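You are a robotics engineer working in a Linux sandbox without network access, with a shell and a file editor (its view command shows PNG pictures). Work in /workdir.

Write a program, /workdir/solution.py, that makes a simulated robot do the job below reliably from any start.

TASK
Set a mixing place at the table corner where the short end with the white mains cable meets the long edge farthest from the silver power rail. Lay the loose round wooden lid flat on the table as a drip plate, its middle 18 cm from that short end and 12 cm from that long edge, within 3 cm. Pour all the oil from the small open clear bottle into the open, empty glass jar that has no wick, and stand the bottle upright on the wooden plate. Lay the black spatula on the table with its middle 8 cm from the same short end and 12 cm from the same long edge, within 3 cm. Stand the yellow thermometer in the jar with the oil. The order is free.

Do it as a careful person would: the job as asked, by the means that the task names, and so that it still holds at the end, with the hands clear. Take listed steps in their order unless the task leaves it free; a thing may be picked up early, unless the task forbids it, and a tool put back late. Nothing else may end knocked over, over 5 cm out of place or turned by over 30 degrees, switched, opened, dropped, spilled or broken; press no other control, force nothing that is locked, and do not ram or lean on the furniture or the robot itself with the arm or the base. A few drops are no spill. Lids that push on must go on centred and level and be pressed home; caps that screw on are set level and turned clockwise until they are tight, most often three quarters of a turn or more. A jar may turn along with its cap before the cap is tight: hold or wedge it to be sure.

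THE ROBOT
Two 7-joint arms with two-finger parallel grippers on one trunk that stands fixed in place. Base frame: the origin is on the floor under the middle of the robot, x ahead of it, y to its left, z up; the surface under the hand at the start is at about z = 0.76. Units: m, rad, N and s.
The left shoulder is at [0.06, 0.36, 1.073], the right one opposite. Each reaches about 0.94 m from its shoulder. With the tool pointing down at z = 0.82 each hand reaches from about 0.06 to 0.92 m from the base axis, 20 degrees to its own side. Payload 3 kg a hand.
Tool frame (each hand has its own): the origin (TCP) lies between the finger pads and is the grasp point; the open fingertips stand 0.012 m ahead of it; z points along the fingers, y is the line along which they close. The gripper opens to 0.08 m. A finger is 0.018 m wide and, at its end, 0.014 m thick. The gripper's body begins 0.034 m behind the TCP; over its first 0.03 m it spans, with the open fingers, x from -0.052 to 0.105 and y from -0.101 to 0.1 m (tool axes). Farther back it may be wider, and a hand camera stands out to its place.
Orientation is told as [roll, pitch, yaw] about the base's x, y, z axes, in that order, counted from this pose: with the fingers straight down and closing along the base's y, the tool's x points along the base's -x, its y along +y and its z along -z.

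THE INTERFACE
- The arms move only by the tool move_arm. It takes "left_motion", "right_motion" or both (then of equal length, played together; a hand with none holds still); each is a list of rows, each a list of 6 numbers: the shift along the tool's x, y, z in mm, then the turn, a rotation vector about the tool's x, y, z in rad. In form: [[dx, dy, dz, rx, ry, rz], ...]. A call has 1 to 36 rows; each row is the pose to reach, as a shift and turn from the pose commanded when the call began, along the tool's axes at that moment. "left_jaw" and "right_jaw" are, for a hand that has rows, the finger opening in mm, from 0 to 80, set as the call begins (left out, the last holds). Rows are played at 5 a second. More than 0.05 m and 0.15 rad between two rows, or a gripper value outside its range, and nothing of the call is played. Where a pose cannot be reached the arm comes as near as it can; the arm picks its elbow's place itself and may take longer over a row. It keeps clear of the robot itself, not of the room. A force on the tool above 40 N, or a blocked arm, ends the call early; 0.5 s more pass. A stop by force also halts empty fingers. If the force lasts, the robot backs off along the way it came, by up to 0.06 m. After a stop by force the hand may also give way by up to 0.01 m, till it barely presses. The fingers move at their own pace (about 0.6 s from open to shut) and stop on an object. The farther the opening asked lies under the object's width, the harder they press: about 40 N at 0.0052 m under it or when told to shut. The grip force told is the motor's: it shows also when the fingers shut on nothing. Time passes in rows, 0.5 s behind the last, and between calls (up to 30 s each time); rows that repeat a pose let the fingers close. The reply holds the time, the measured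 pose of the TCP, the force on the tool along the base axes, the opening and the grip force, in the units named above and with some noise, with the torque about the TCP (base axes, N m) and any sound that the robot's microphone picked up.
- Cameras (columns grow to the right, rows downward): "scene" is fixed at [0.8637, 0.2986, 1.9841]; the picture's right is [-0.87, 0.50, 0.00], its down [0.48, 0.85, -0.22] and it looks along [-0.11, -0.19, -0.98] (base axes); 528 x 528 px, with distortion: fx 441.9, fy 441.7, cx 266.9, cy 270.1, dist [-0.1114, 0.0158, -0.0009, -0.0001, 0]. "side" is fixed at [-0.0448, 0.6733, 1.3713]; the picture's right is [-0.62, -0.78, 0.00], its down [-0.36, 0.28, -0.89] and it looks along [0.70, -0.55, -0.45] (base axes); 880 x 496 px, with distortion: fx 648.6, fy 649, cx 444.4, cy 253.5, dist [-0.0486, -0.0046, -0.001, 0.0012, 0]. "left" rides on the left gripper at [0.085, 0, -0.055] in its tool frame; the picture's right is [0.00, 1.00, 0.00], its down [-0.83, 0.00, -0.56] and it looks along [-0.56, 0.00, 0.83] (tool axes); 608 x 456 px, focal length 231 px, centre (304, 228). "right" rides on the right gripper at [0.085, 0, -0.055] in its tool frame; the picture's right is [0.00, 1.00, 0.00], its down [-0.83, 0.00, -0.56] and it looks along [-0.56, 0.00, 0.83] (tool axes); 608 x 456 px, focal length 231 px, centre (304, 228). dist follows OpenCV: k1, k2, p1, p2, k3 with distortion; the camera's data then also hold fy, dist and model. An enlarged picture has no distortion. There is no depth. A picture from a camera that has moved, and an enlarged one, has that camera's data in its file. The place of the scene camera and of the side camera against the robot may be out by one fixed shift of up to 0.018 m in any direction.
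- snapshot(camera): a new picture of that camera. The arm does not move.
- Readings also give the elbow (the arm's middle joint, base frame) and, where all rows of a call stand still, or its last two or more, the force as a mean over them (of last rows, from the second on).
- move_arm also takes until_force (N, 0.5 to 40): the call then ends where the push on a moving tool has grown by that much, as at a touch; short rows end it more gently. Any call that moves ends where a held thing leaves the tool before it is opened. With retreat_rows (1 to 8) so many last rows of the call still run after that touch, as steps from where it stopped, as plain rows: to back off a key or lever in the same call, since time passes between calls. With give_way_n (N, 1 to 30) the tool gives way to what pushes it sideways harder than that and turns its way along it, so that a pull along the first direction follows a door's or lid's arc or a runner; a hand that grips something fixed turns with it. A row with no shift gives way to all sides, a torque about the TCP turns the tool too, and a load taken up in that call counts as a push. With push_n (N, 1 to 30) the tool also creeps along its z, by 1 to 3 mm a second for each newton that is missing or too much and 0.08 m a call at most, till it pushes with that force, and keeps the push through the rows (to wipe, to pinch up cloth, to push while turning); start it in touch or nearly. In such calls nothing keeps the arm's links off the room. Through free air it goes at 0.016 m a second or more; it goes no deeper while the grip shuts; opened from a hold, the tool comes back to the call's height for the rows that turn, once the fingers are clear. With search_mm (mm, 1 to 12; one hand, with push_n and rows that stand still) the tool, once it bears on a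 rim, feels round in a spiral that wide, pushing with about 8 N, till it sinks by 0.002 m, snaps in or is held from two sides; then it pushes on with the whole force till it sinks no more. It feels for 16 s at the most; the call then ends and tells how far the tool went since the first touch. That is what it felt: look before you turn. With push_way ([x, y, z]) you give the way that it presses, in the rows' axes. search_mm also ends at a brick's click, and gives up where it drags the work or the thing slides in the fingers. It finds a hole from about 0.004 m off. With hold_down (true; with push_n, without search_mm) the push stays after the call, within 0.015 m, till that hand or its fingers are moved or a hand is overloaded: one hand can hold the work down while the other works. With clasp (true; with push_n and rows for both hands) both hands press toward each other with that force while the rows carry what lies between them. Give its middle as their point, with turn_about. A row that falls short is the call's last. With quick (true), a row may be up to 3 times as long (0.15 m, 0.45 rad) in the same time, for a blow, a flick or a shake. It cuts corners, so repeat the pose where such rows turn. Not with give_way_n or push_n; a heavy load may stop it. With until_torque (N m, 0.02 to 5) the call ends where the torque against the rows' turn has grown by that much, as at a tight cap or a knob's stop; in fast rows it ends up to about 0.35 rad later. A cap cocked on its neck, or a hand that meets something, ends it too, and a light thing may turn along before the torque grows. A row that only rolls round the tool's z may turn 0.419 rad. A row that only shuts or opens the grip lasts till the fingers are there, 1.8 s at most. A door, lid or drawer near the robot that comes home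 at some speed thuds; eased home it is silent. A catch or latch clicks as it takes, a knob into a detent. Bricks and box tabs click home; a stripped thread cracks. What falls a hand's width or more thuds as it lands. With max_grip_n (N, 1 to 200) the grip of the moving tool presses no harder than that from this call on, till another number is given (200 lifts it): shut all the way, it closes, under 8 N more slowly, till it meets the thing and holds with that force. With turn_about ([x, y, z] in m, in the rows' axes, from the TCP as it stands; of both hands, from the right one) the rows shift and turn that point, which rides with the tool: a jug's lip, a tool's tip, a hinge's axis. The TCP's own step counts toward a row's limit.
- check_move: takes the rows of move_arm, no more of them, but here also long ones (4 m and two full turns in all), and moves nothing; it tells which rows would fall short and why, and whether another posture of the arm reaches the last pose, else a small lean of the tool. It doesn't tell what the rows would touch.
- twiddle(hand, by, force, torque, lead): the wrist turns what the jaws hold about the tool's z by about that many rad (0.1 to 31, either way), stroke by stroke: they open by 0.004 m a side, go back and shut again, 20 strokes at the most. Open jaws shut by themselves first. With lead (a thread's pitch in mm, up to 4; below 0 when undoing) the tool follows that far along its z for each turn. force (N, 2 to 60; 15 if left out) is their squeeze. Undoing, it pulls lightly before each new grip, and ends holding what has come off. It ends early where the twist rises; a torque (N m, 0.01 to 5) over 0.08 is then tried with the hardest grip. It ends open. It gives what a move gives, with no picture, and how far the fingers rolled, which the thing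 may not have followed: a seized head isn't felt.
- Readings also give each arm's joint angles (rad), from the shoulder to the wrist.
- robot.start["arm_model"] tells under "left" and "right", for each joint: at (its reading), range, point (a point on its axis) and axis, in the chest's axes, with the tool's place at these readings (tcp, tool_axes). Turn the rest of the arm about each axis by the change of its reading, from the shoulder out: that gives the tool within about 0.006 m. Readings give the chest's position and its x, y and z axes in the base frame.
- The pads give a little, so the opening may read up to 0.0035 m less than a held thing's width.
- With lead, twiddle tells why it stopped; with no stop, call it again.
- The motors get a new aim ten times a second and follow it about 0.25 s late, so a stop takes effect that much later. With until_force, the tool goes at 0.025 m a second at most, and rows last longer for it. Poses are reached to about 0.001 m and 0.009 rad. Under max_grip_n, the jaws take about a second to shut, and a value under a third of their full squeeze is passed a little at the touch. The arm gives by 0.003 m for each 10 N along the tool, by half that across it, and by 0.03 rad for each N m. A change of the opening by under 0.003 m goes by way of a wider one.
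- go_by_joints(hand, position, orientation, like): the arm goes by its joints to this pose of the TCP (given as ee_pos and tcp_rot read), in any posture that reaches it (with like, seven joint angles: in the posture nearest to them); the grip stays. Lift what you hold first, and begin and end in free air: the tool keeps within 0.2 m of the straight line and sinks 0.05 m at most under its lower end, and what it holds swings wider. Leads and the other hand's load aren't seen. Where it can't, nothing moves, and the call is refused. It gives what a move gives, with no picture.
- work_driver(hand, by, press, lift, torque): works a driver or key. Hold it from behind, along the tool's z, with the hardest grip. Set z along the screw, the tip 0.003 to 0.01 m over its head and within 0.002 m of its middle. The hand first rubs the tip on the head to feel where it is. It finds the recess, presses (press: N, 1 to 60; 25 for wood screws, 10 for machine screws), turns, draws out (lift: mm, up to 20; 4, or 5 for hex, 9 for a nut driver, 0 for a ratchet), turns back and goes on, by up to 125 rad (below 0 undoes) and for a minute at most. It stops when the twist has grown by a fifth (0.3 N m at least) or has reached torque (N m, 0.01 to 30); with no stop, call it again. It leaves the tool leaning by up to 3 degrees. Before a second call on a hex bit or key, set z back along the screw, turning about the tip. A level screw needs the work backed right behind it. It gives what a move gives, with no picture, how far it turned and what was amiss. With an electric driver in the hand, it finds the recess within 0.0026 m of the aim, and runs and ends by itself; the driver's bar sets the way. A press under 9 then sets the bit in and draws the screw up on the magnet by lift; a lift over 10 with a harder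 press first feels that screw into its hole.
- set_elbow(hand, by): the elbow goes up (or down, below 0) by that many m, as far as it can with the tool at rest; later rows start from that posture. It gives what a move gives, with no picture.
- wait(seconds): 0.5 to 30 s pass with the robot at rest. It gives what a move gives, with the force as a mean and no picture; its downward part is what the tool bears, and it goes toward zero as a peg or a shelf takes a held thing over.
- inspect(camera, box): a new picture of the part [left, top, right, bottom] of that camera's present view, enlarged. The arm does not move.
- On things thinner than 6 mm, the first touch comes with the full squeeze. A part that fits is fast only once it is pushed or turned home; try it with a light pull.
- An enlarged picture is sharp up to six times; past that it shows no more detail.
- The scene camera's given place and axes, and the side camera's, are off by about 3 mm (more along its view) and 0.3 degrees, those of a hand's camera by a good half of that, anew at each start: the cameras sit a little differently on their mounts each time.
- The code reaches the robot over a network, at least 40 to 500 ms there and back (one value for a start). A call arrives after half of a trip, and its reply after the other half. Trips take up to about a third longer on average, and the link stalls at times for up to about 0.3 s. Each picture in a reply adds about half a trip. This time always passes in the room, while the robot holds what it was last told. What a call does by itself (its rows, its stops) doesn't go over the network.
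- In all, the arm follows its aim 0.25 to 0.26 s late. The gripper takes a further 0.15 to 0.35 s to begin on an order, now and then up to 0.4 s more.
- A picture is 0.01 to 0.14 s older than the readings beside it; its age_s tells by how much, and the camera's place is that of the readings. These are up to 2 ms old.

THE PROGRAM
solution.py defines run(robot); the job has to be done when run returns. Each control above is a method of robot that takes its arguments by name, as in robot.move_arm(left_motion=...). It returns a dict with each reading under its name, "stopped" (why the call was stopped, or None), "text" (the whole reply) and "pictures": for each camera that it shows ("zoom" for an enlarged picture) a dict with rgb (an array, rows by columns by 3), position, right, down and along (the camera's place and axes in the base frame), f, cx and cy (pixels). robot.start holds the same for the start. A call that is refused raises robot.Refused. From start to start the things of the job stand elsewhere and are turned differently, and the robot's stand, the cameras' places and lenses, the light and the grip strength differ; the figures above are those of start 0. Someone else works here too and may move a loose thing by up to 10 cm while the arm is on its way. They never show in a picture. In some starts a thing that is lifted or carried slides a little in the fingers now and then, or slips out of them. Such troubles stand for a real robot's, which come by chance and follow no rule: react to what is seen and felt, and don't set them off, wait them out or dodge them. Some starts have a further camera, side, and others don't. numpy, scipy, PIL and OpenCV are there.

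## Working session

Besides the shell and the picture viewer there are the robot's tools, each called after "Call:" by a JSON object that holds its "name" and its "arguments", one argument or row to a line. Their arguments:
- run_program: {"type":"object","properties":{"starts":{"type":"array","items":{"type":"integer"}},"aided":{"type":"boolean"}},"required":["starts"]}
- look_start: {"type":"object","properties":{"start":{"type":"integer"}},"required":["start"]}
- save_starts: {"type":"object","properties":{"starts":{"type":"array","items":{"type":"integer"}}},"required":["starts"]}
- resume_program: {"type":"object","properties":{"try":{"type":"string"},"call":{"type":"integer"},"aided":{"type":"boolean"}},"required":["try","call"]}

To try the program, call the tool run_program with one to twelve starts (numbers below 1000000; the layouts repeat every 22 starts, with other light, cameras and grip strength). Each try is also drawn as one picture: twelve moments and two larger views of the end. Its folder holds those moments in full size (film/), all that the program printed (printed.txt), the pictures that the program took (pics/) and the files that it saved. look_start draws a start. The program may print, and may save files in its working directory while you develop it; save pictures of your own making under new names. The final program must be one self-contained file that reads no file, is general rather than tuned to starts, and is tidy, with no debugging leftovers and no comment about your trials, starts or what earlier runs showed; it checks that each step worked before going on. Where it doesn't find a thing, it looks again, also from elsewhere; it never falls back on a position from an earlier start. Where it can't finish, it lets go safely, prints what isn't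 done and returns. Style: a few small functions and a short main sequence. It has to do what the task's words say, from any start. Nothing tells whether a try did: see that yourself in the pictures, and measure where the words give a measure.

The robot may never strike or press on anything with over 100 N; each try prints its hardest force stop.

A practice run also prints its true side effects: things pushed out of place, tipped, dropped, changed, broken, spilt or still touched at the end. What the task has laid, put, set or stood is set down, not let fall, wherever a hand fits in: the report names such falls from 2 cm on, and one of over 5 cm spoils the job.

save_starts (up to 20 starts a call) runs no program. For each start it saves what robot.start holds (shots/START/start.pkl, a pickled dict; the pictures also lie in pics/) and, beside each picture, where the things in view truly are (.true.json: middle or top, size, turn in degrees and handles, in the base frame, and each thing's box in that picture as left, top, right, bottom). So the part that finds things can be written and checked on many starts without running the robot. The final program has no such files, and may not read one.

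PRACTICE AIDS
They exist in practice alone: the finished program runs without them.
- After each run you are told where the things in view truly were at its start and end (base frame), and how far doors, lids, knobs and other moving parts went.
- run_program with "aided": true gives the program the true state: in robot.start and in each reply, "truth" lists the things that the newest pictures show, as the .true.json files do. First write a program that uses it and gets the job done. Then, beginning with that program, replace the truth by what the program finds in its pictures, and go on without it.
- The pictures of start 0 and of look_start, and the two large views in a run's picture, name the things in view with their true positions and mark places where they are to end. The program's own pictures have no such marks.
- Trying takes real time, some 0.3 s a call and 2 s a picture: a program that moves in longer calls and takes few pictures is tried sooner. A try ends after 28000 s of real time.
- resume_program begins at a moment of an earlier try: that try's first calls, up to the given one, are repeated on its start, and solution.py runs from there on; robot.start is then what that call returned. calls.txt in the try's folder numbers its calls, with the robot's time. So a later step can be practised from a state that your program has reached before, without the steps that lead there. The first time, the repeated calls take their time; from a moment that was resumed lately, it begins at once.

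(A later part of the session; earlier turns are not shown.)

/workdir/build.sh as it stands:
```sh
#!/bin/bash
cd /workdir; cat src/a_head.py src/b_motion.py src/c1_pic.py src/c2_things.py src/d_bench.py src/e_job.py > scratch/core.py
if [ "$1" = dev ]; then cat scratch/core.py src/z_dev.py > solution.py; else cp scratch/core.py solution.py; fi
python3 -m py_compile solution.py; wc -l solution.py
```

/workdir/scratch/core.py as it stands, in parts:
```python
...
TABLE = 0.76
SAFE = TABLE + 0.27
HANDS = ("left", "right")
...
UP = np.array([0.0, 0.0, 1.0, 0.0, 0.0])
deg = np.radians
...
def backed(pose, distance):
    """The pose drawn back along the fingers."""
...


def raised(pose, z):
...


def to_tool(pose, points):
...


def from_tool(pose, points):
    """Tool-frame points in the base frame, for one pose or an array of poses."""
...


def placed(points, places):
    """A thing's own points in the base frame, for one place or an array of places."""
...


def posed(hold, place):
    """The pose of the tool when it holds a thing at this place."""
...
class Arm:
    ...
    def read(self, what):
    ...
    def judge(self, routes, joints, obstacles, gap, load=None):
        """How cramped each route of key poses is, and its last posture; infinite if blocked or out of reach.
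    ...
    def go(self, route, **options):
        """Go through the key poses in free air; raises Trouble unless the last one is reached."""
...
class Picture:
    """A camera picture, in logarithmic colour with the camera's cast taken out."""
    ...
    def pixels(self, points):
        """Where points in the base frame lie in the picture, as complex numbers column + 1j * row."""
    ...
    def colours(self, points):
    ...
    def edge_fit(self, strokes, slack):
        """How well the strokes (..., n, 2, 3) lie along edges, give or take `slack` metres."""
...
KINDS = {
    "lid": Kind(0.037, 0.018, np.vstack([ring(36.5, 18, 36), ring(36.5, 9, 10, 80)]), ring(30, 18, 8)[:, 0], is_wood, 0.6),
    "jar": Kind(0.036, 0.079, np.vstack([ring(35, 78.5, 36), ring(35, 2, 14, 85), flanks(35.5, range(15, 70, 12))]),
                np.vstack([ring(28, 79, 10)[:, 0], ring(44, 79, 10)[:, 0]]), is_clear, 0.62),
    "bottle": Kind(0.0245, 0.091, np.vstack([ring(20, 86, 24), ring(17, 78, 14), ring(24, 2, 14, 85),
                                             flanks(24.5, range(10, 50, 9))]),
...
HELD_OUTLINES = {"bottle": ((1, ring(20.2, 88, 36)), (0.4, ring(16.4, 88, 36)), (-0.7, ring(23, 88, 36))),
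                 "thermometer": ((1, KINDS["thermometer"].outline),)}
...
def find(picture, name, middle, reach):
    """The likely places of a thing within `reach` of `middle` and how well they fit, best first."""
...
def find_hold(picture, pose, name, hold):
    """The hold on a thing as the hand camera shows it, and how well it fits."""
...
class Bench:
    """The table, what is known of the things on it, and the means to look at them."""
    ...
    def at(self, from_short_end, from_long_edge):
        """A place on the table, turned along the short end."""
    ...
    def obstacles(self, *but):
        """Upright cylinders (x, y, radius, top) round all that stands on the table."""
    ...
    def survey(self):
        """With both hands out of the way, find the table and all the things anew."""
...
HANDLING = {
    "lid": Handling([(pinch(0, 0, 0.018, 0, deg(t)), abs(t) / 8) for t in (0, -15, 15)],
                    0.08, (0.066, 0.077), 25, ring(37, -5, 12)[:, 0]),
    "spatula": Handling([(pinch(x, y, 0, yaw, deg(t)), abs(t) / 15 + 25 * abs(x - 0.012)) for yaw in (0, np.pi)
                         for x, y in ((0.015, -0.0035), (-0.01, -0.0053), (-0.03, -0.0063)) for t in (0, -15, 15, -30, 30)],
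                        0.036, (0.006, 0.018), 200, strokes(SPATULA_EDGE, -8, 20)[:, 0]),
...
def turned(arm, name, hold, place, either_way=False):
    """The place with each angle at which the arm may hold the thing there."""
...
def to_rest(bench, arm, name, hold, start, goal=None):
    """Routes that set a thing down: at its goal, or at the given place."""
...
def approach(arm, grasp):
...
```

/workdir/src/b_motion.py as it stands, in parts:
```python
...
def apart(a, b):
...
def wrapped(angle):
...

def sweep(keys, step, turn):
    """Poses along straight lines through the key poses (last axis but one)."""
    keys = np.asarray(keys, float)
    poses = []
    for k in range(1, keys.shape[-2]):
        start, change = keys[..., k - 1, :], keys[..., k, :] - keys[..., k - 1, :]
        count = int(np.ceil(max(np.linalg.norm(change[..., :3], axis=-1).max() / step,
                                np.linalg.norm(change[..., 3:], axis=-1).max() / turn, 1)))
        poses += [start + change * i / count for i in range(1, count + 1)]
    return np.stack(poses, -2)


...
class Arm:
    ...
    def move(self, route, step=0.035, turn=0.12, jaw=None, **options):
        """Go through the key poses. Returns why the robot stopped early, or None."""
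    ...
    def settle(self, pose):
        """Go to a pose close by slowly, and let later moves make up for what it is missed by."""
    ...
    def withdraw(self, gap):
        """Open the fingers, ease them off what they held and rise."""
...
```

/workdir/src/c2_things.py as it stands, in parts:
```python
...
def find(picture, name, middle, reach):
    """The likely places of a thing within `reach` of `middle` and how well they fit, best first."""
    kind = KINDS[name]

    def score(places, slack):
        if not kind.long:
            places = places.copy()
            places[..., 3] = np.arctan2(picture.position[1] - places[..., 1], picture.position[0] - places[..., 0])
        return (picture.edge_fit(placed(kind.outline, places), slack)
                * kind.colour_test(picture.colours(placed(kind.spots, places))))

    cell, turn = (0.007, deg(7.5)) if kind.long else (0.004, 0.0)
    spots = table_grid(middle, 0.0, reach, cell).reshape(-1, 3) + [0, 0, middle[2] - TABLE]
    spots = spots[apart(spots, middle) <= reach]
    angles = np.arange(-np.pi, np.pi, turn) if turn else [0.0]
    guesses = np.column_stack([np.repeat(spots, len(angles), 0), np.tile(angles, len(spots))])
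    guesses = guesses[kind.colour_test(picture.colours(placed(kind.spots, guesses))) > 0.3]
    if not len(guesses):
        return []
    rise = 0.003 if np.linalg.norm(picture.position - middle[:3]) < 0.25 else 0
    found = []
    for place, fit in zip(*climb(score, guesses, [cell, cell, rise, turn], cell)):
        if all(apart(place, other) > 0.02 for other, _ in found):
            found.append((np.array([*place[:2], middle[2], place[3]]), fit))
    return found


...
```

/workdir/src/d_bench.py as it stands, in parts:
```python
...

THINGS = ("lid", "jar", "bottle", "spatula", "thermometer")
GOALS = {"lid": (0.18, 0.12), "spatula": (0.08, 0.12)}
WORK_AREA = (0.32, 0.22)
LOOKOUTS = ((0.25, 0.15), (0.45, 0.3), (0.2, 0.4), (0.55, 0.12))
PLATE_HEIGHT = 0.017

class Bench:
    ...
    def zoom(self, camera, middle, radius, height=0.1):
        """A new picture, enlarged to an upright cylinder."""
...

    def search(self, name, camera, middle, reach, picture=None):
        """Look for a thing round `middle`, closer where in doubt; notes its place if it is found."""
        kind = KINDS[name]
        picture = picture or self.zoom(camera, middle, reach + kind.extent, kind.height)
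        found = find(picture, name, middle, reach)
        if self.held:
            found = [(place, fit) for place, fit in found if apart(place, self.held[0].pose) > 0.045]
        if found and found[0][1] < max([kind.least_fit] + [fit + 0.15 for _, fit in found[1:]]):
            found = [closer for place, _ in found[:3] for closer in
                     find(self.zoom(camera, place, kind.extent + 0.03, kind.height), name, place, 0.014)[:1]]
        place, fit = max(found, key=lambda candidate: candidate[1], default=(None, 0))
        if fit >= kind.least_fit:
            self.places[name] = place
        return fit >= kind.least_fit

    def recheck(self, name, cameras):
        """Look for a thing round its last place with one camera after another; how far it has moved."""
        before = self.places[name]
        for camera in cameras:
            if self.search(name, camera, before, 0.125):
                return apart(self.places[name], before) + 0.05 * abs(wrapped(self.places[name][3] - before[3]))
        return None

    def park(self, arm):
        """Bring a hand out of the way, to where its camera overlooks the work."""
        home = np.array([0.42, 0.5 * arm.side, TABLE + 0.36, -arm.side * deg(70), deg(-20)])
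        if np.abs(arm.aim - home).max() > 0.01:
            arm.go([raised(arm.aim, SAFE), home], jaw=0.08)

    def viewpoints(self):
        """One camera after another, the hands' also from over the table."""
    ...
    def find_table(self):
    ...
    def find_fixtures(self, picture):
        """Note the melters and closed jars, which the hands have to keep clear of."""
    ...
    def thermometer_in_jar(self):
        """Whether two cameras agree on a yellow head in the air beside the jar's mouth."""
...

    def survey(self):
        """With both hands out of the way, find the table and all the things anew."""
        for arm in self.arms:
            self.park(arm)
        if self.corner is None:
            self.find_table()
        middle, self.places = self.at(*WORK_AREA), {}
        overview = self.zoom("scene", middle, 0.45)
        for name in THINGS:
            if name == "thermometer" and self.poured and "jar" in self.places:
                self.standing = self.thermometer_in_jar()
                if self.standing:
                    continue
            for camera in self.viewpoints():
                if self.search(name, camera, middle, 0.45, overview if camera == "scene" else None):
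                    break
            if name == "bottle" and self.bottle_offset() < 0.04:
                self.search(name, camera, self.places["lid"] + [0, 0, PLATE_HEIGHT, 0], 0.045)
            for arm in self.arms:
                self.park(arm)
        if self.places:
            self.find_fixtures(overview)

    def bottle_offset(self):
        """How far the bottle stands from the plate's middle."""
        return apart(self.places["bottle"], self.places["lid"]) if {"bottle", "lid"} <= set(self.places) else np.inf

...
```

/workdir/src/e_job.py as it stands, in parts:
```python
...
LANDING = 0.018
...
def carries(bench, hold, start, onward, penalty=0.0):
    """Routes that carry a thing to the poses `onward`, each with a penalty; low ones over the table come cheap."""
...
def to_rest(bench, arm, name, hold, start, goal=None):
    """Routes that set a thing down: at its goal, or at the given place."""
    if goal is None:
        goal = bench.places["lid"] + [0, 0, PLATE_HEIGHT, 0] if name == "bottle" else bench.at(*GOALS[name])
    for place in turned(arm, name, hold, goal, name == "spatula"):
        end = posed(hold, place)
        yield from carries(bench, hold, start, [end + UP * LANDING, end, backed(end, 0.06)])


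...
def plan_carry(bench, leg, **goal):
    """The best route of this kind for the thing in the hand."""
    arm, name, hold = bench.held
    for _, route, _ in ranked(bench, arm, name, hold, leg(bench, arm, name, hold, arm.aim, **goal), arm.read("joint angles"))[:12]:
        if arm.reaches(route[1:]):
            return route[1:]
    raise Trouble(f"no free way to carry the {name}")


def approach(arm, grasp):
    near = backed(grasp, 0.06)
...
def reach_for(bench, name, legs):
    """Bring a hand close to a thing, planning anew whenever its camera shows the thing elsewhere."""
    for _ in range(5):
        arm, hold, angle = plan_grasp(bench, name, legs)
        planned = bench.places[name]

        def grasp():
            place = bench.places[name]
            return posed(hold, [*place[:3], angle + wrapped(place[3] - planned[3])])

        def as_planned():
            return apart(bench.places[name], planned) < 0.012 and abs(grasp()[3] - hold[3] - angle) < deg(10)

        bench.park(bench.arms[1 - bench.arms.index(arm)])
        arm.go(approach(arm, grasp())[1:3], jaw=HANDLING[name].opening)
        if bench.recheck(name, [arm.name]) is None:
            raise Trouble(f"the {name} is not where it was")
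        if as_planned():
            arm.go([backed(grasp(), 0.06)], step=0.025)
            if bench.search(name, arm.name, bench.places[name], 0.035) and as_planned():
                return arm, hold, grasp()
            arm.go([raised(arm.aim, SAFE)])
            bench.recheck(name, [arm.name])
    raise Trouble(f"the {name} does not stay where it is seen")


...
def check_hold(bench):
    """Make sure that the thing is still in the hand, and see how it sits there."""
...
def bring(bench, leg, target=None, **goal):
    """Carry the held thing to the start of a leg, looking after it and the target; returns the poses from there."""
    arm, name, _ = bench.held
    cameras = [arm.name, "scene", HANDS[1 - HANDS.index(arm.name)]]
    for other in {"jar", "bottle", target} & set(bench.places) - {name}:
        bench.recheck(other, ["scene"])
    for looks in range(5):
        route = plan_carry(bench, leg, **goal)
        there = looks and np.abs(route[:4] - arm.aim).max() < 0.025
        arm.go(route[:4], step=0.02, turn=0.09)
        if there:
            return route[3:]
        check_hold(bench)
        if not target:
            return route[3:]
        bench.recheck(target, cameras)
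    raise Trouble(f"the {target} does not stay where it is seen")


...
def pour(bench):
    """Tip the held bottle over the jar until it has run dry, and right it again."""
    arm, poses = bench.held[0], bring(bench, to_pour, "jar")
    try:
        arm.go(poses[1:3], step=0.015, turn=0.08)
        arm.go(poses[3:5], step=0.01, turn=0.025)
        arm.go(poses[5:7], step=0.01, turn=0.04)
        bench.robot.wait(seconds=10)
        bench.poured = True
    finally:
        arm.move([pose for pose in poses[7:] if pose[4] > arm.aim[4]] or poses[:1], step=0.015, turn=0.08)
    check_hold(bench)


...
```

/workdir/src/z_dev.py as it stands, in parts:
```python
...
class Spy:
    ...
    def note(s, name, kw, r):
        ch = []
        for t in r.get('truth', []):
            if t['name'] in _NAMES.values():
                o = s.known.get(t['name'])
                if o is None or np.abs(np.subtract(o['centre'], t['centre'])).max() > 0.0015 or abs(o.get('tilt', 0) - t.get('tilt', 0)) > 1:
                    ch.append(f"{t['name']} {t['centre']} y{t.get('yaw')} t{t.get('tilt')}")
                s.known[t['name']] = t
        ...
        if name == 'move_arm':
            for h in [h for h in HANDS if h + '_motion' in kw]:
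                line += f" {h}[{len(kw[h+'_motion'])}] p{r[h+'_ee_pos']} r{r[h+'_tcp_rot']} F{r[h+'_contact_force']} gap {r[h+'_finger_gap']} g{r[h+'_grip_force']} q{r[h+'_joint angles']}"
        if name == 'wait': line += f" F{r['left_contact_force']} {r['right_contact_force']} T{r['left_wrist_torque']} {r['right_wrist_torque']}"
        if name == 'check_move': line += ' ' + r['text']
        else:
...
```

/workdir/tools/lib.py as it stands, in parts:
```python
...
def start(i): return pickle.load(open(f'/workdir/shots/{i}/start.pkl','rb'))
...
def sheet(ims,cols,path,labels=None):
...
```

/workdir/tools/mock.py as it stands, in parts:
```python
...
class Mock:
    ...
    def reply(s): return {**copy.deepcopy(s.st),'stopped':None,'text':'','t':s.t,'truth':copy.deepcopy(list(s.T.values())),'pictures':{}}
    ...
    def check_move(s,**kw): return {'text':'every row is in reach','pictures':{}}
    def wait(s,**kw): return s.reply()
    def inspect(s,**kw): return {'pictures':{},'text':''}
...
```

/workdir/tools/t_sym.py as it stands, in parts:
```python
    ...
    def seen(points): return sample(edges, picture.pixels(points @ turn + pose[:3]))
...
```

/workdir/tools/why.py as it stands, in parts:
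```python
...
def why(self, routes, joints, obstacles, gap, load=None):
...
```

```bash
cd /workdir && cat > scratch/w2.py <<'EOF'
import sys; sys.path.insert(0,'/workdir/tools')
from plan_all import *
from why import why
from collections import Counter
for L in (3,6):
  m=Mock(S,L); b=Bench(m); b.survey()
  b.places['lid']=b.at(.18,.12)
  print(L,{n:np.round([(p[:3]-b.corner)@b.along,(p[:3]-b.corner)@b.across],3).tolist() for n,p in b.places.items()})
  name='spatula'
  for arm in b.arms:
   for hold,pen in HANDLING[name].holds:
    for place in turned(arm,name,hold,b.places[name]):
        r=approach(arm,posed(hold,place))[None]
        c,e=arm.judge(r,arm.read('joint angles'),b.obstacles(name),.036)
        w0=why(arm,r,arm.read('joint angles'),b.obstacles(name),.036)[0]
        if w0.startswith('IK'): continue
        s=''
        if np.isfinite(c[0]):
            routes,pens=map(np.array,zip(*to_rest(b,arm,name,hold,r[0,-1])))
            w=why(arm,routes,e[0],b.obstacles(name),.036,to_tool(hold,HANDLING[name].bulk))
            s=' | '.join(w[5::7])
        print(arm.name,np.round(hold[[0,3,4]],2),f'{place[3]:.2f}',w0,'=>',s)
EOF
cd scratch && OMP_NUM_THREADS=1 python3 w2.py | cut -c1-150 | awk 'NR<=32 || /^6/'
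```

```text
3 {'lid': [0.18, 0.12], 'jar': [0.334, 0.045], 'bottle': [0.346, 0.134], 'spatula': [0.423, 0.139], 'thermometer': [0.549, 0.192]}
left [0.02 0.   0.  ] -0.79 body -19mm k18/19 room 0.51 => 
left [ 0.02  0.   -0.26] -0.79 body -15mm k18/19 room 0.49 => 
left [0.02 0.   0.26] -0.79 body -14mm k19/20 room 0.52 => 
left [ 0.02  0.   -0.52] -0.79 body -19mm k18/19 room 0.45 => 
left [0.02 0.   0.52] -0.79 body -5mm k19/20 room 0.54 => 
left [-0.01  0.    0.  ] -0.79 body -16mm k18/19 room 0.50 => 
left [-0.01  0.   -0.26] -0.79 body -15mm k17/18 room 0.47 => 
left [-0.01  0.    0.26] -0.79 body -17mm k18/19 room 0.52 => 
left [-0.01  0.   -0.52] -0.79 body -16mm k17/18 room 0.42 => 
left [-0.01  0.    0.52] -0.79 body -16mm k18/19 room 0.53 => 
left [-0.03  0.    0.  ] -0.79 body -16mm k17/18 room 0.49 => 
left [-0.03  0.   -0.26] -0.79 body -9mm k17/18 room 0.46 => 
left [-0.03  0.    0.26] -0.79 body -16mm k18/19 room 0.51 => 
left [-0.03  0.   -0.52] -0.79 body -19mm k17/18 room 0.40 => 
left [-0.03  0.    0.52] -0.79 body -15mm k18/19 room 0.52 => 
left [0.02 3.14 0.  ] -7.07 body -19mm k19/20 room 0.16 => 
left [ 0.02  3.14 -0.26] -7.07 body -14mm k19/20 room 0.22 => 
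left [ 0.02  3.14 -0.52] -7.07 body -5mm k19/20 room 0.24 => 
left [-0.01  3.14  0.  ] -7.07 body -16mm k19/20 room 0.14 => 
left [-0.01  3.14 -0.26] -7.07 body -17mm k19/20 room 0.21 => 
left [-0.01  3.14 -0.52] -7.07 body -16mm k19/20 room 0.24 => 
left [-0.03  3.14  0.  ] -7.07 body -16mm k19/20 room 0.13 => 
left [-0.03  3.14 -0.26] -7.07 body -16mm k19/20 room 0.21 => 
left [-0.03  3.14 -0.52] -7.07 body -15mm k19/20 room 0.24 => 
right [0.02 0.   0.  ] -0.79 body -19mm k23/24 room 0.43 => 
right [ 0.02  0.   -0.26] -0.79 body -15mm k23/24 room 0.16 => 
right [0.02 0.   0.26] -0.79 body -14mm k23/24 room 0.46 => 
right [0.02 0.   0.52] -0.79 body -5mm k22/23 room 0.48 => 
right [-0.01  0.    0.  ] -0.79 body -16mm k23/24 room 0.42 => 
right [-0.01  0.   -0.26] -0.79 body -15mm k23/24 room 0.12 => 
right [-0.01  0.    0.26] -0.79 body -17mm k23/24 room 0.45 => 
6 {'lid': [0.18, 0.12], 'jar': [0.334, 0.062], 'bottle': [0.354, 0.164], 'spatula': [0.426, 0.132], 'thermometer': [0.551, 0.192]}
```

```bash
cd /workdir && python3 - <<'EOF'
import sys; sys.path.insert(0,'tools')
from lib import *
ims=[]
for i in (3,6):
    s=start(i); im=s['pictures']['scene']['rgb']; ims.append(cv2.resize(im,None,fx=1.3,fy=1.3))
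sheet(ims,2,'view/a.png',['3','6'])
EOF
```

```text
(no output)
```

View /workdir/view/a.png

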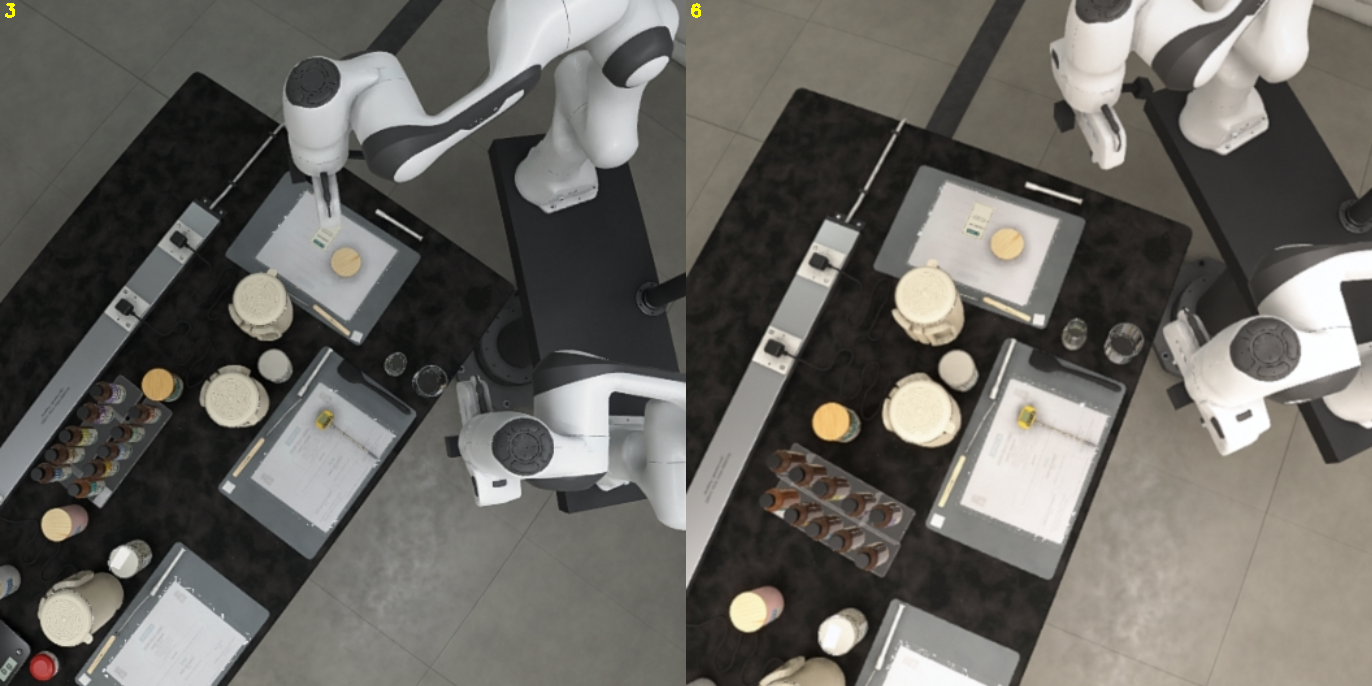

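```bash
cd /workdir && ls runs/013_start0 | grep -v '^k_' ; python3 - <<'EOF'
import re
p='/workdir/src/e_job.py'; s=open(p).read()
s=s.replace('''    for place in turned(arm, name, hold, goal, name == "spatula"):
        end = posed(hold, place)
        yield from carries(bench, hold, start, [end + UP * LANDING, end, backed(end, 0.06)])
''','''    for skew in deg([0, -20, 20, -35, 35] if name == "spatula" else [0]):
        for place in turned(arm, name, hold, goal + [0, 0, 0, skew], name == "spatula"):
            end = posed(hold, place)
            yield from carries(bench, hold, start, [end + UP * LANDING, end, backed(end, 0.06)], 6 * abs(skew))
''')
open(p,'w').write(s)
p='/workdir/src/d_bench.py'; s=open(p).read()
s=s.replace('''            arm.go([raised(arm.aim, SAFE), home], jaw=0.08)
''','''            arm.go([raised(arm.aim, SAFE), home], jaw=0.08)
            arm.readings.update(self.robot.set_elbow(hand=arm.name, by=0.2))
''')
s=s.replace('''        if self.held:
            found =''','''        if self.held and name != "lid":
            found =''')
open(p,'w').write(s)
p='/workdir/src/z_dev.py'; s=open(p).read()
s=s.replace('''        if name == 'wait':''','''        if name in ('set_elbow', 'go_by_joints'): h = kw['hand']; line += f" p{r[h+'_ee_pos']} r{r[h+'_tcp_rot']} q{r[h+'_joint angles']}"
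        if name == 'wait':''')
open(p,'w').write(s)
p='/workdir/tools/mock.py'; s=open(p).read()
s=s.replace('''    def wait(s''','''    def set_elbow(s,**kw): return s.reply()
    def wait(s''')
open(p,'w').write(s)
EOF
cat > tools/brief.py <<'EOF'
import sys,re,glob,numpy as np
LEAST=dict(lid=.6,jar=.62,bottle=.6,spatula=.68,thermometer=.5)
for pre in sys.argv[1:]:
  for d in sorted(glob.glob(f'/workdir/runs/{pre}*')):
    print('==',d.split('/')[-1]); last=''; out=[]; seen=set(); n=0; held=False
    for l in open(d+'/log.txt'):
        l=l.rstrip()
        m=re.match(r'(\d+) t=(\S+) (\S+)',l)
        if m:
            n=int(m[1]); last=l
            g=re.search(r'gap (\S+) g(\S+)',l)
            if g: held=float(g[2])>5
            if 'STOPPED' in l and 'as much as was asked' not in l: out.append(f'\n  {n} '+re.sub(r' q\[.*?\]','',l)[:330])
            elif 'STOPPED' in l: out.append(f'[{n} touch z{re.search(r" p.(.*?)]",l)[1].split(",")[2]}]')
            elif '_jaw=0 ' in l: out.append(f'[{n} gap {g[1]}]')
            if 'TEXT' in l and m[3]=='move_arm' and 'STOPPED' not in l: out.append(f'[{n} {l.split("TEXT")[1][:100]}]')
        elif 'TROUBLE' in l or 'REFUSED' in l: out.append(f'\n  {n} !! '+l.strip()[:200])
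        elif 'GRASP' in l:
            w=l.split(); v=re.findall(r'-?\d+\.\d*',l); out.append(f'\n  {n} {w[1]} {w[2]} x{float(v[0]):.3f} yaw{np.degrees(float(v[3])+float(v[5])):.0f} p{np.degrees(float(v[4])):.0f}')
        elif 'HOLD' in l:
            v=re.findall(r'-?\d+\.\d*',l); out.append(f'[hold {v[0]} {v[1]},{v[2]},{v[3]} {v[5]}d]')
        elif 'FIND' in l:
            m=re.match(r' +FIND (\w+) d=(\S+) reach=(\S+) fits (\S*)(?: err right \S+ xy (\S+),(\S+))?',l)
            if m and m[1] in LEAST and m[4]:
                f=[float(x) for x in m[4].split('/')]; e=np.hypot(float(m[5]),float(m[6])) if m[5] else 0; dd=float(m[2])
                if f[0]>LEAST[m[1]]-.04 and e>(4 if dd<.25 else 8 if dd<.5 else 14) and (m[1],round(e/3)) not in seen: seen.add((m[1],round(e/3))); out.append(f'<{n} {m[1]} d{dd} {m[4][:9]} ERR{e:.0f}>')
                elif f[0]<LEAST[m[1]]+.04 and e<14 and (dd<.5 or not held) and (m[1],m[3],dd>1) not in seen: seen.add((m[1],m[3],dd>1)); out.append(f'<{n} {m[1]} d{dd} r{m[3]} LOW {m[4][:9]} e{e:.0f}>')
        elif 'TRUTH' in l and n>0 and not held and 'move_arm' in last and '_jaw=0' not in last: out.append(f'{{{n} {l.strip()[6:90]}}}')
    print(' '.join(out))
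EOF
./build.sh dev; python3 tools/brief.py 013
```

```text
calls.txt
film
film.png
log.txt
pics
printed.txt
solution.py
1103 solution.py
== 013_start0

  5 lid right x0.000 yaw64 p0 [12 gap 0.0723] [18 touch z 0.7758] 
  24 spatula left x0.015 yaw-46 p0 <28 spatula d0.15 1.09 ERR6> [31 gap 0.0102] 
  47 bottle left x0.002 yaw-193 p62 [54 gap 0.0383] [hold 1.25 1.5,0.,-2.2 -0.d] [hold 1.19 -0.7,0.,-0.8 0.d] [hold 1.13 2.3,0.2,0.4 0.d] [82 touch z 0.8518] <87 bottle d1.29 r0.45 LOW 0.58/0.49 e10> 
  95 thermometer left x0.000 yaw-43 p8 [102 gap 0.0445] 
  104 !! TROUBLE no free way to carry the thermometer 
  106 !! TROUBLE no free way to carry the thermometer 
  119 !! TROUBLE no free way to grasp the thermometer 
  127 !! TROUBLE no free way to grasp the thermometer 
  135 !! TROUBLE no free way to grasp the thermometer
```

Call:
{"name": "run_program", "arguments": {
  "starts": [0,3],
  "aided": true
}}

```text
start 0: the program ran to its end; ended at 325 s after 140 calls; force stops 0; side effects: none; picture: runs/014_start0/film.png
truly, at the start (base frame, m): wooden lid middle [0.643, -0.163, 0.771], turned -135.0 degrees; class table top [1.167, 0.417, 0.76], turned -135.0 degrees; oil bottle middle [0.746, 0.004, 0.805], turned -43.0 degrees; candle jar middle [0.47, 0.146, 0.8], turned 145.0 degrees; spatula middle [0.62, 0.166, 0.765], turned -45.0 degrees; thermometer middle [0.701, 0.26, 0.775], turned -135.0 degrees; jar top [0.47, 0.146, 0.77], turned 145.0 degrees; bottle stand middle [1.203, 0.217, 0.78], turned 147.0 degrees; melter lid middle [0.839, -0.065, 0.938], turned -127.0 degrees; laminated menu middle [0.686, -0.194, 0.761], turned -43.0 degrees; laminated guide middle [0.689, -0.195, 0.762], turned -44.0 degrees; work mat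 middle [0.698, -0.194, 0.76], turned -43.0 degrees; care card middle [0.681, -0.248, 0.762], turned -43.0 degrees; wick tube middle [0.496, -0.243, 0.766], turned -132.0 degrees; melter handle middle [0.848, 0.005, 0.875], turned to 0.0 degrees (shut 0.0, open 132.0); melter heat switch middle [0.812, -0.101, 0.784], turned to -0.0 degrees (shut 0.0, open 14.0)
truly, at the end (base frame, m): wooden lid middle [0.437, 0.003, 0.768], turned -140.0 degrees; class table top [1.167, 0.417, 0.76], turned -135.0 degrees; oil bottle middle [0.437, 0.018, 0.822], turned 17.0 degrees; candle jar middle [0.47, 0.146, 0.8], turned 145.0 degrees; spatula middle [0.37, -0.071, 0.764], turned -48.0 degrees; thermometer middle [0.482, 0.13, 0.843], turned -148.0 degrees; jar top [0.47, 0.146, 0.77], turned 145.0 degrees; bottle stand middle [1.203, 0.217, 0.78], turned 147.0 degrees; wick tube middle [0.496, -0.243, 0.766], turned -132.0 degrees
truly, parts that move: melter handle turns from 0 (shut) to 132 (open) degrees: 0 at the start, 0 to 0 on the way, 0 at the end; melter heat switch turns from 0 (shut) to 14 (open) degrees: -0 at the start, -0 to -0 on the way, -0 at the end; power button slides from 0 (shut) to 1 (open) mm: -0 at the start, -0 to -0 on the way, -0 at the end; unit button slides from 0 (shut) to 1 (open) mm: -0 at the start, -0 to -0 on the way, -0 at the end; melter handle turns from 0 (shut) to 132 (open) degrees: 0 at the start, 0 to 0 on the way, 0 at the end; melter handle turns from 0 (shut) to 132 (open) degrees: 0 at the start, 0 to 0 on the way, 0 at the end; melter handle turns from 0 (shut) to 132 (open) degrees: 0 at the start, 0 to 0 on the way, 0 at the end
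The mixing place is set.

start 3: the program ran to its end; ended at 418 s after 243 calls; force stops 0; side effects: none; picture: runs/014_start3/film.png
truly, at the start (base frame, m): wooden lid middle [0.608, -0.198, 0.771], turned -135.0 degrees; class table top [1.132, 0.382, 0.76], turned -135.0 degrees; oil bottle middle [0.53, 0.073, 0.805], turned 114.0 degrees; candle jar middle [0.459, 0.127, 0.8], turned -123.0 degrees; spatula middle [0.588, 0.124, 0.765], turned -45.0 degrees; thermometer middle [0.666, 0.225, 0.775], turned -135.0 degrees; jar top [0.459, 0.127, 0.77], turned -123.0 degrees; bottle stand middle [1.234, 0.156, 0.78], turned -135.0 degrees; melter lid middle [0.804, -0.1, 0.938], turned -127.0 degrees; melter handle middle [0.813, -0.03, 0.875], turned to 0.0 degrees (shut 0.0, open 132.0); probe cap middle [0.614, 0.277, 0.766], turned -135.0 degrees; melter handle middle [0.869, -0.073, 0.875], turned to 0.0 degrees (shut 0.0, open 132.0); laminated guide middle [0.654, -0.23, 0.762], turned -44.0 degrees; laminated menu middle [0.651, -0.229, 0.761], turned -43.0 degrees; work mat middle [0.663, -0.23, 0.76], turned -43.0 degrees; wax melter middle [0.812, -0.089, 0.847], turned -127.0 degrees
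truly, at the end (base frame, m): wooden lid middle [0.404, -0.032, 0.768], turned -138.0 degrees; class table top [1.132, 0.382, 0.76], turned -135.0 degrees; oil bottle middle [0.405, -0.036, 0.822], turned 99.0 degrees; candle jar middle [0.459, 0.127, 0.8], turned -123.0 degrees; spatula middle [0.333, -0.108, 0.764], turned -82.0 degrees; thermometer middle [0.468, 0.108, 0.843], turned -154.0 degrees; jar top [0.459, 0.127, 0.77], turned -123.0 degrees; bottle stand middle [1.234, 0.156, 0.78], turned -135.0 degrees; wick tube middle [0.461, -0.279, 0.766], turned -132.0 degrees
truly, parts that move: melter handle turns from 0 (shut) to 132 (open) degrees: 0 at the start, 0 to 0 on the way, 0 at the end; melter handle turns from 0 (shut) to 132 (open) degrees: 0 at the start, 0 to 0 on the way, 0 at the end; melter heat switch turns from 0 (shut) to 14 (open) degrees: -0 at the start, -0 to -0 on the way, -0 at the end; melter handle turns from 0 (shut) to 132 (open) degrees: 0 at the start, 0 to 0 on the way, 0 at the end; power button slides from 0 (shut) to 1 (open) mm: -0 at the start, -0 to -0 on the way, -0 at the end; unit button slides from 0 (shut) to 1 (open) mm: -0 at the start, -0 to -0 on the way, -0 at the end; melter handle turns from 0 (shut) to 132 (open) degrees: 0 at the start, 0 to 0 on the way, 0 at the end
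Trouble: no free way to grasp the spatula
The mixing place is set.
```

```bash
cd /workdir && python3 tools/brief.py 014; grep -h set_elbow runs/014_start0/log.txt | cut -c1-250
```

```text
== 014_start0

  7 lid right x0.000 yaw64 p0 [14 gap 0.0724] [20 touch z 0.7758] 
  27 spatula left x0.015 yaw-46 p0 <31 spatula d0.15 1.09 ERR6> [34 gap 0.0102] {45 spatula [0.37, -0.071, 0.764] y-48.0 t4} 
  51 bottle left x0.002 yaw-193 p62 [58 gap 0.0387] [hold 1.21 0.4,-0.2,-3.4 -0.d] [hold 1.15 -0.4,0.5,0.4 0.d] [hold 1.09 0.8,0.5,-1.1 0.d] <82 lid d0.21 0.81 ERR16> <83 lid d0.21 r0.014 LOW 0.26 e12> [87 touch z 0.8522] 
  98 thermometer left x0.000 yaw-43 p8 [105 gap 0.0443] [hold 0.94 -1.5,-0.5,-1.9 0.6d] [130 touch z 0.9015] {131 thermometer [0.482, 0.13, 0.843] y-148.0 t139}
== 014_start3

  7 lid right x0.000 yaw76 p0 [14 gap 0.0724] [20 touch z 0.7762] 
  26 !! TROUBLE no free way to grasp the spatula 
  28 bottle left x0.002 yaw-76 p62 [35 gap 0.0382] [hold 1.27 -0.4,-0.5,-3.7 -0.d] [hold 1.28 -0.4,0.,-0.8 0.d] [hold 1.25 0.4,-0.8,-0.4 0.d] [hold 1.06 0.8,0.2,1.1 0.d] <58 lid d0.21 r0.125 LOW 0.45/0.17 e4> <59 lid d0.21 r0.014 LOW 0.51 e3> [66 touch z 0.8531] {67 oil bottle [0.405, -0.036, 0.822] y99.0 t0} <72 bottle d1.31 r0.45 LOW 0.51/0.47 e11> <73 bottle d1.34 r0.014 LOW 0.53 e4> <96 bottle d0.5 0.65 ERR17> 
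  105 spatula left x0.015 yaw-45 p0 [112 gap 0.0104] {123 spatula [0.333, -0.108, 0.764] y-82.0 t4} 
  161 thermometer left x0.000 yaw-43 p8 [168 gap 0.0446] [hold 0.93 1.9,0.,-1.9 3.1d] [hold 0.91 -0.8,0.,-0.4 0.d] [202 touch z 0.9137] {203 thermometer [0.468, 0.108, 0.843] y-154.0 t138} <235 bottle d0.5 0.66 ERR16>
2 t=5.5 set_elbow hand=left by=0.2 p[0.4197, 0.5, 1.1203] r[0.002, -0.351, -1.222] q[-0.258, -0.522, -0.236, 2.464, 0.246, 1.237, -1.77]
4 t=10.5 set_elbow hand=right by=0.2 p[0.42, -0.4999, 1.1205] r[0.002, -0.346, 1.22] q[-0.173, -0.532, -0.305, 2.463, 0.202, 1.23, -1.73]
25 t=65.4 set_elbow hand=right by=0.2 p[0.4193, -0.5001, 1.1208] r[-0.002, -0.351, 1.225] q[-0.089, -0.552, -0.382, 2.466, 0.164, 1.222, -1.7]
49 t=124.9 set_elbow hand=left by=0.2 p[0.4199, 0.4995, 1.1215] r[0.004, -0.347, -1.222] q[-0.276, -0.522, -0.218, 2.463, 0.253, 1.239, -1.773]
92 t=235.7 set_elbow hand=left by=0.2 p[0.4178, 0.4986, 1.1217] r[0.002, -0.344, -1.216] q[-0.168, -0.548, -0.311, 2.471, 0.195, 1.227, -1.717]
135 t=315.3 set_elbow hand=left by=0.2 p[0.4176, 0.4972, 1.1217] r[0.0, -0.346, -1.218] q[-0.717, -0.524, 0.164, 2.456, 0.435, 1.311, -1.932]
```

```bash
cd /workdir && cat > tools/kshow.py <<'EOF'
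import sys; sys.path.insert(0,'/workdir/tools'); sys.path.insert(0,'/workdir/scratch')
from lib import *
import core as S
from core import *
def load(f):
    k=pickle.load(open(f,'rb')); d=dict(k['cam']); d['rgb']=cv2.imdecode(k['png'],1); k['picture']=Picture(d,k['position']-np.array(d['position'])); return k
def draw(im,P,strokes,col):
    for a in P.pixels(strokes): cv2.circle(im,(int(a.mean().real+.5),int(a.mean().imag+.5)),2,col,-1)
def render(f,W=450,marks=True):
    k=load(f); P=k['picture']; im=P.data['rgb'].copy(); lab=os.path.basename(f)[2:-4]
    if k['kind']=='find':
        r=find(P,k['name'],k['middle'],k['reach'])
        for (pl,fit),col in zip(r[:2],((255,0,0),(0,128,255))):
            pl=pl.copy()
            if not KINDS[k['name']].long: pl[3]=np.arctan2(P.position[1]-pl[1],P.position[0]-pl[0])
            if marks: draw(im,P,placed(KINDS[k['name']].outline,pl),col)
            lab+=f' {fit:.2f}'
    else:
        h,fit=find_hold(P,k['pose'],k['name'],k['hold']); o=HELD_OUTLINES[k['name']][0][1]; lab+=f' {fit:.2f}'
        if marks: draw(im,P,from_tool(k['pose'],to_tool(h,o.reshape(-1,3))).reshape(-1,2,3),(255,0,0))
    s=min(W/im.shape[1],W/im.shape[0]); return cv2.resize(im,None,fx=s,fy=s,interpolation=cv2.INTER_AREA),lab
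if __name__=='__main__':
    fs=[]
    for a in sys.argv[1:]:
        run,ids=a.split(':')
        for i in ids.split(','): fs+=sorted(glob.glob(f'/workdir/runs/{run}/k_{i}*.pkl'))
    R=[render(f) for f in fs]; sheet([r[0] for r in R],3,'/workdir/view/a.png',[r[1] for r in R])
EOF
python3 tools/kshow.py 014_start0:082,083 014_start3:058,073,096 013_start0:091
```

```text
(no output)
```

View /workdir/view/a.png

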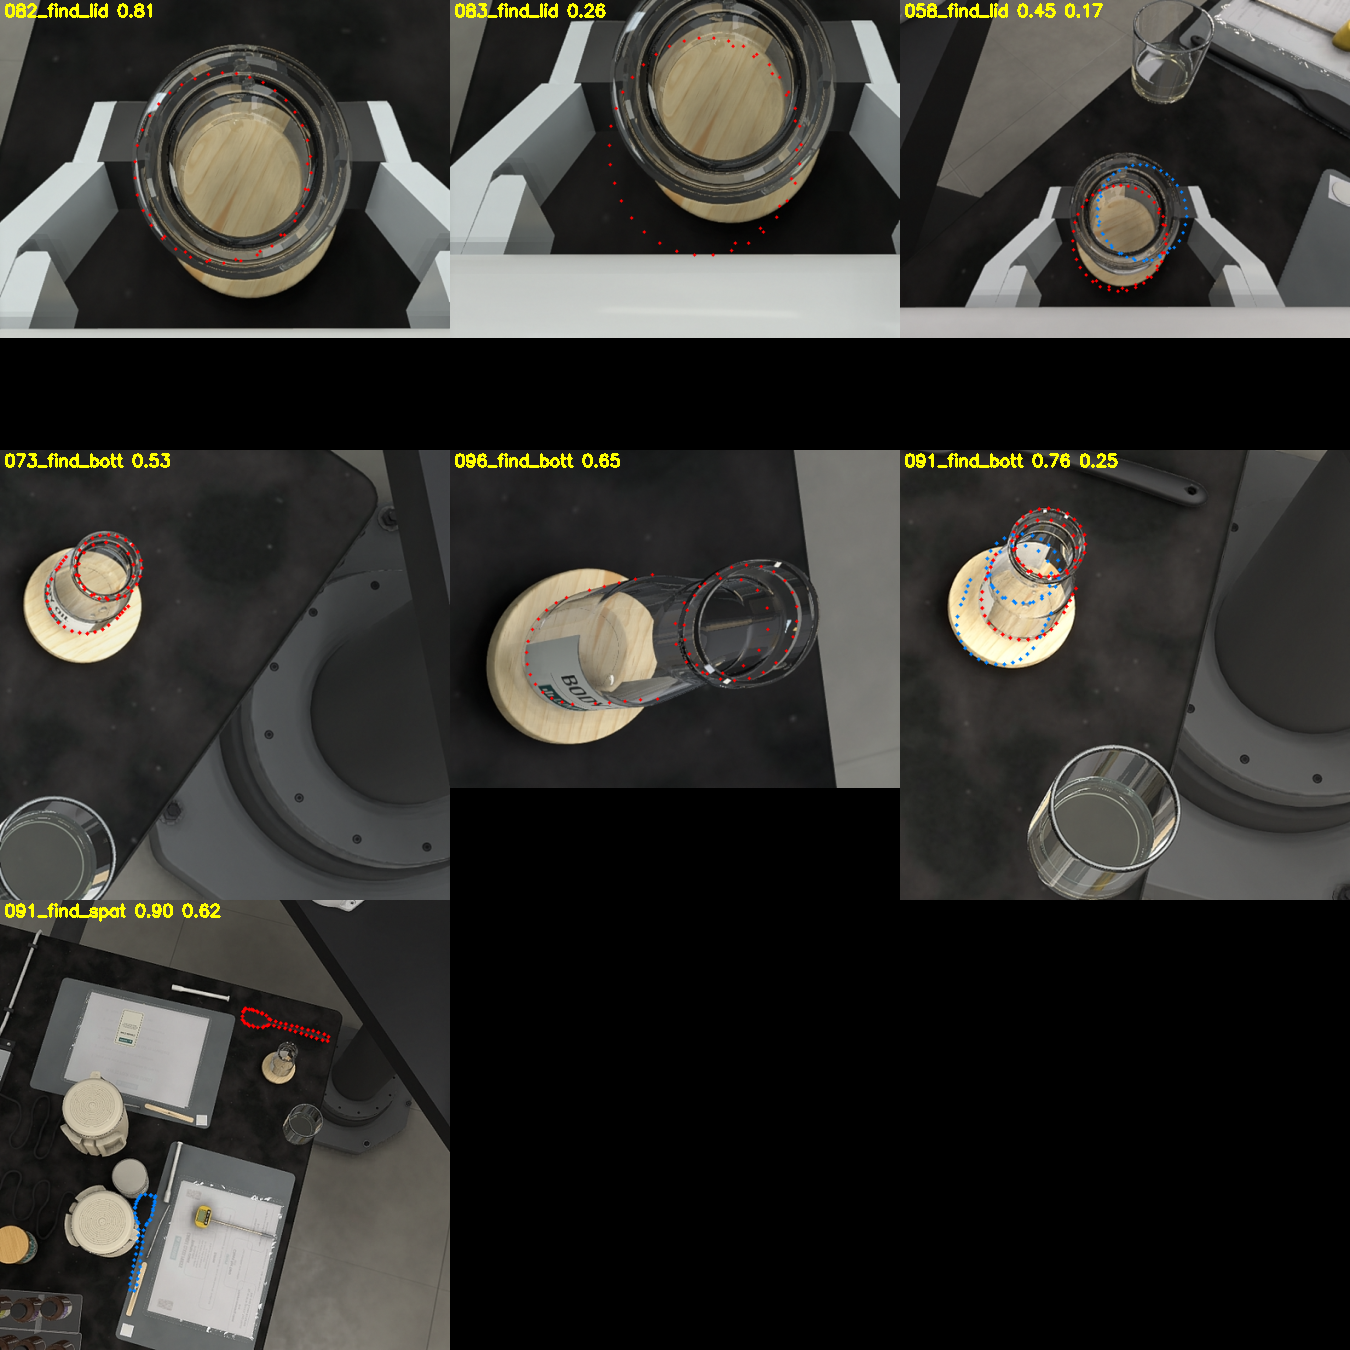

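```bash
cd /workdir && python3 - <<'EOF'
def sub(p, pairs):
    s=open(p).read()
    for a,b in pairs:
        assert s.count(a)==1,(p,a,s.count(a)); s=s.replace(a,b)
    open(p,'w').write(s)
sub('src/c2_things.py',[('''    kind = KINDS[name]

    def score(places, slack):
''','''    kind = KINDS[name]

    def colour_fit(places):
        """A clear thing on the plate takes the plate's colour, so only things on the table are tested."""
        return np.maximum(kind.colour_test(picture.colours(placed(kind.spots, places))), middle[2] > TABLE + 0.01)

    def score(places, slack):
'''),
('''        return (picture.edge_fit(placed(kind.outline, places), slack)
                * kind.colour_test(picture.colours(placed(kind.spots, places))))
''','''        return picture.edge_fit(placed(kind.outline, places), slack) * colour_fit(places)
'''),
('''guesses[kind.colour_test(picture.colours(placed(kind.spots, guesses))) > 0.3]''','''guesses[colour_fit(guesses) > 0.3]''')])
s=open('src/d_bench.py').read()
a=s.index('    def search('); b=s.index('    def park(')
s=s[:a]+'''    def search(self, name, camera, middle, reach, picture=None):
        """Look for a thing round `middle`, closer where in doubt, and note its place; whether it was found.

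        A sighting from afar that only confirms the known place leaves that as it is.
        """
        kind = KINDS[name]
        picture = picture or self.zoom(camera, middle, reach + kind.extent, kind.height)
        found = find(picture, name, middle, reach)
        if self.held and name != "lid":
            found = [(place, fit) for place, fit in found if apart(place, self.held[0].pose) > 0.045]
        if found and found[0][1] < max([kind.least_fit] + [fit + 0.15 for _, fit in found[1:]]):
            found = [closer for place, fit in found[:3] if fit > 0.4 for closer in
                     find(self.zoom(camera, place, kind.extent + 0.03, kind.height), name, place, 0.014)[:1]]
        place, fit = max(found, key=lambda candidate: candidate[1], default=(None, 0))
        if fit < kind.least_fit:
            return False
        from_afar = np.linalg.norm(picture.position - place[:3]) > 0.5
        if not (from_afar and name in self.places and difference(place, self.places[name]) < 0.012):
            self.places[name] = place
        return True

    def recheck(self, name, cameras):
        """Look for a thing round its last place with one camera after another; whether it was found."""
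        return any(self.search(name, camera, self.places[name], 0.125) for camera in cameras)

'''+s[b:]
a=s.index('    def survey('); b=s.index('    def bottle_offset(')
s=s[:a]+'''    def locate(self, name, overview):
        """Look for a thing where it was, then all over the table and from elsewhere; forget it if it is not found."""
        if name in self.places and self.search(name, "scene", self.places[name], 0.02, overview):
            return
        self.places.pop(name, None)
        for camera in self.viewpoints():
            if self.search(name, camera, self.at(*WORK_AREA), 0.45, overview if camera == "scene" else None):
                break
        if name == "bottle" and self.bottle_offset() < 0.04:
            self.search(name, camera, self.places["lid"] + ON_PLATE, 0.04)
        for arm in self.arms:
            self.park(arm)

    def survey(self):
        """With both hands out of the way, see where all the things are."""
        for arm in self.arms:
            self.park(arm)
        if self.corner is None:
            self.find_table()
        overview = self.zoom("scene", self.at(*WORK_AREA), 0.45)
        for name in ("lid", "jar", "bottle", "spatula"):
            self.locate(name, overview)
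        self.standing = self.poured and "jar" in self.places and self.thermometer_in_jar()
        if not self.standing:
            self.locate("thermometer", overview)
        if self.places and not self.fixtures:
            self.find_fixtures(overview)

'''+s[b:]
s=s.replace('THINGS = ("lid", "jar", "bottle", "spatula", "thermometer")\n','').replace('PLATE_HEIGHT = 0.017','ON_PLATE = np.array([0, 0, 0.017, 0])')
open('src/d_bench.py','w').write(s)
sub('src/b_motion.py',[('''def sweep(keys''','''def difference(a, b):
    """How much two places differ, a turn counted as the way that a point 5 cm out goes."""
    return apart(a, b) + 0.05 * abs(wrapped(a[3] - b[3]))


def sweep(keys''')])
sub('src/e_job.py',[('+ [0, 0, PLATE_HEIGHT, 0]','+ ON_PLATE'),
('if bench.recheck(name, [arm.name]) is None:','if not bench.recheck(name, [arm.name]):'),
('''    cameras = [arm.name, "scene", HANDS[1 - HANDS.index(arm.name)]]
''','''    cameras = ["scene", HANDS[1 - HANDS.index(arm.name)]]
'''),
('bench.recheck(target, cameras)','bench.recheck(target, [arm.name] * (leg is to_pour) + cameras)'),
('''    arm, name, _ = bench.held
    arm.settle(poses[0])
    arm.move([poses[1] - UP * {"bottle": 0.01, "lid": 0.003}.get(name, 0)], step=0.0015, until_force=3)
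    bench.held = None
    arm.withdraw(HANDLING[name].opening)
''','''    arm, name, hold = bench.held
    arm.settle(poses[0])
    arm.move([poses[1] - UP * {"bottle": 0.02, "lid": 0.003}.get(name, 0)], step=0.0015, until_force=3)
    angle = poses[1][3] - hold[3]
    bench.held, bench.places[name] = None, np.array([*(poses[1][:3] - placed(hold[:3], [0, 0, 0, angle])), angle * KINDS[name].long])
    arm.withdraw(HANDLING[name].opening)
    bench.search(name, arm.name, bench.places[name], 0.04)
'''),
('''    try:
        arm.go(poses[1:3], step=0.015''','''    bench.robot.wait(seconds=2); bench.robot.wait(seconds=2)
    try:
        arm.go(poses[1:3], step=0.015'''),
('''turn=0.08)
    check_hold(bench)
''','''turn=0.08)
    bench.robot.wait(seconds=2); bench.robot.wait(seconds=2)
    check_hold(bench)
''')])
EOF
./build.sh dev
```

```text
1121 solution.py
```

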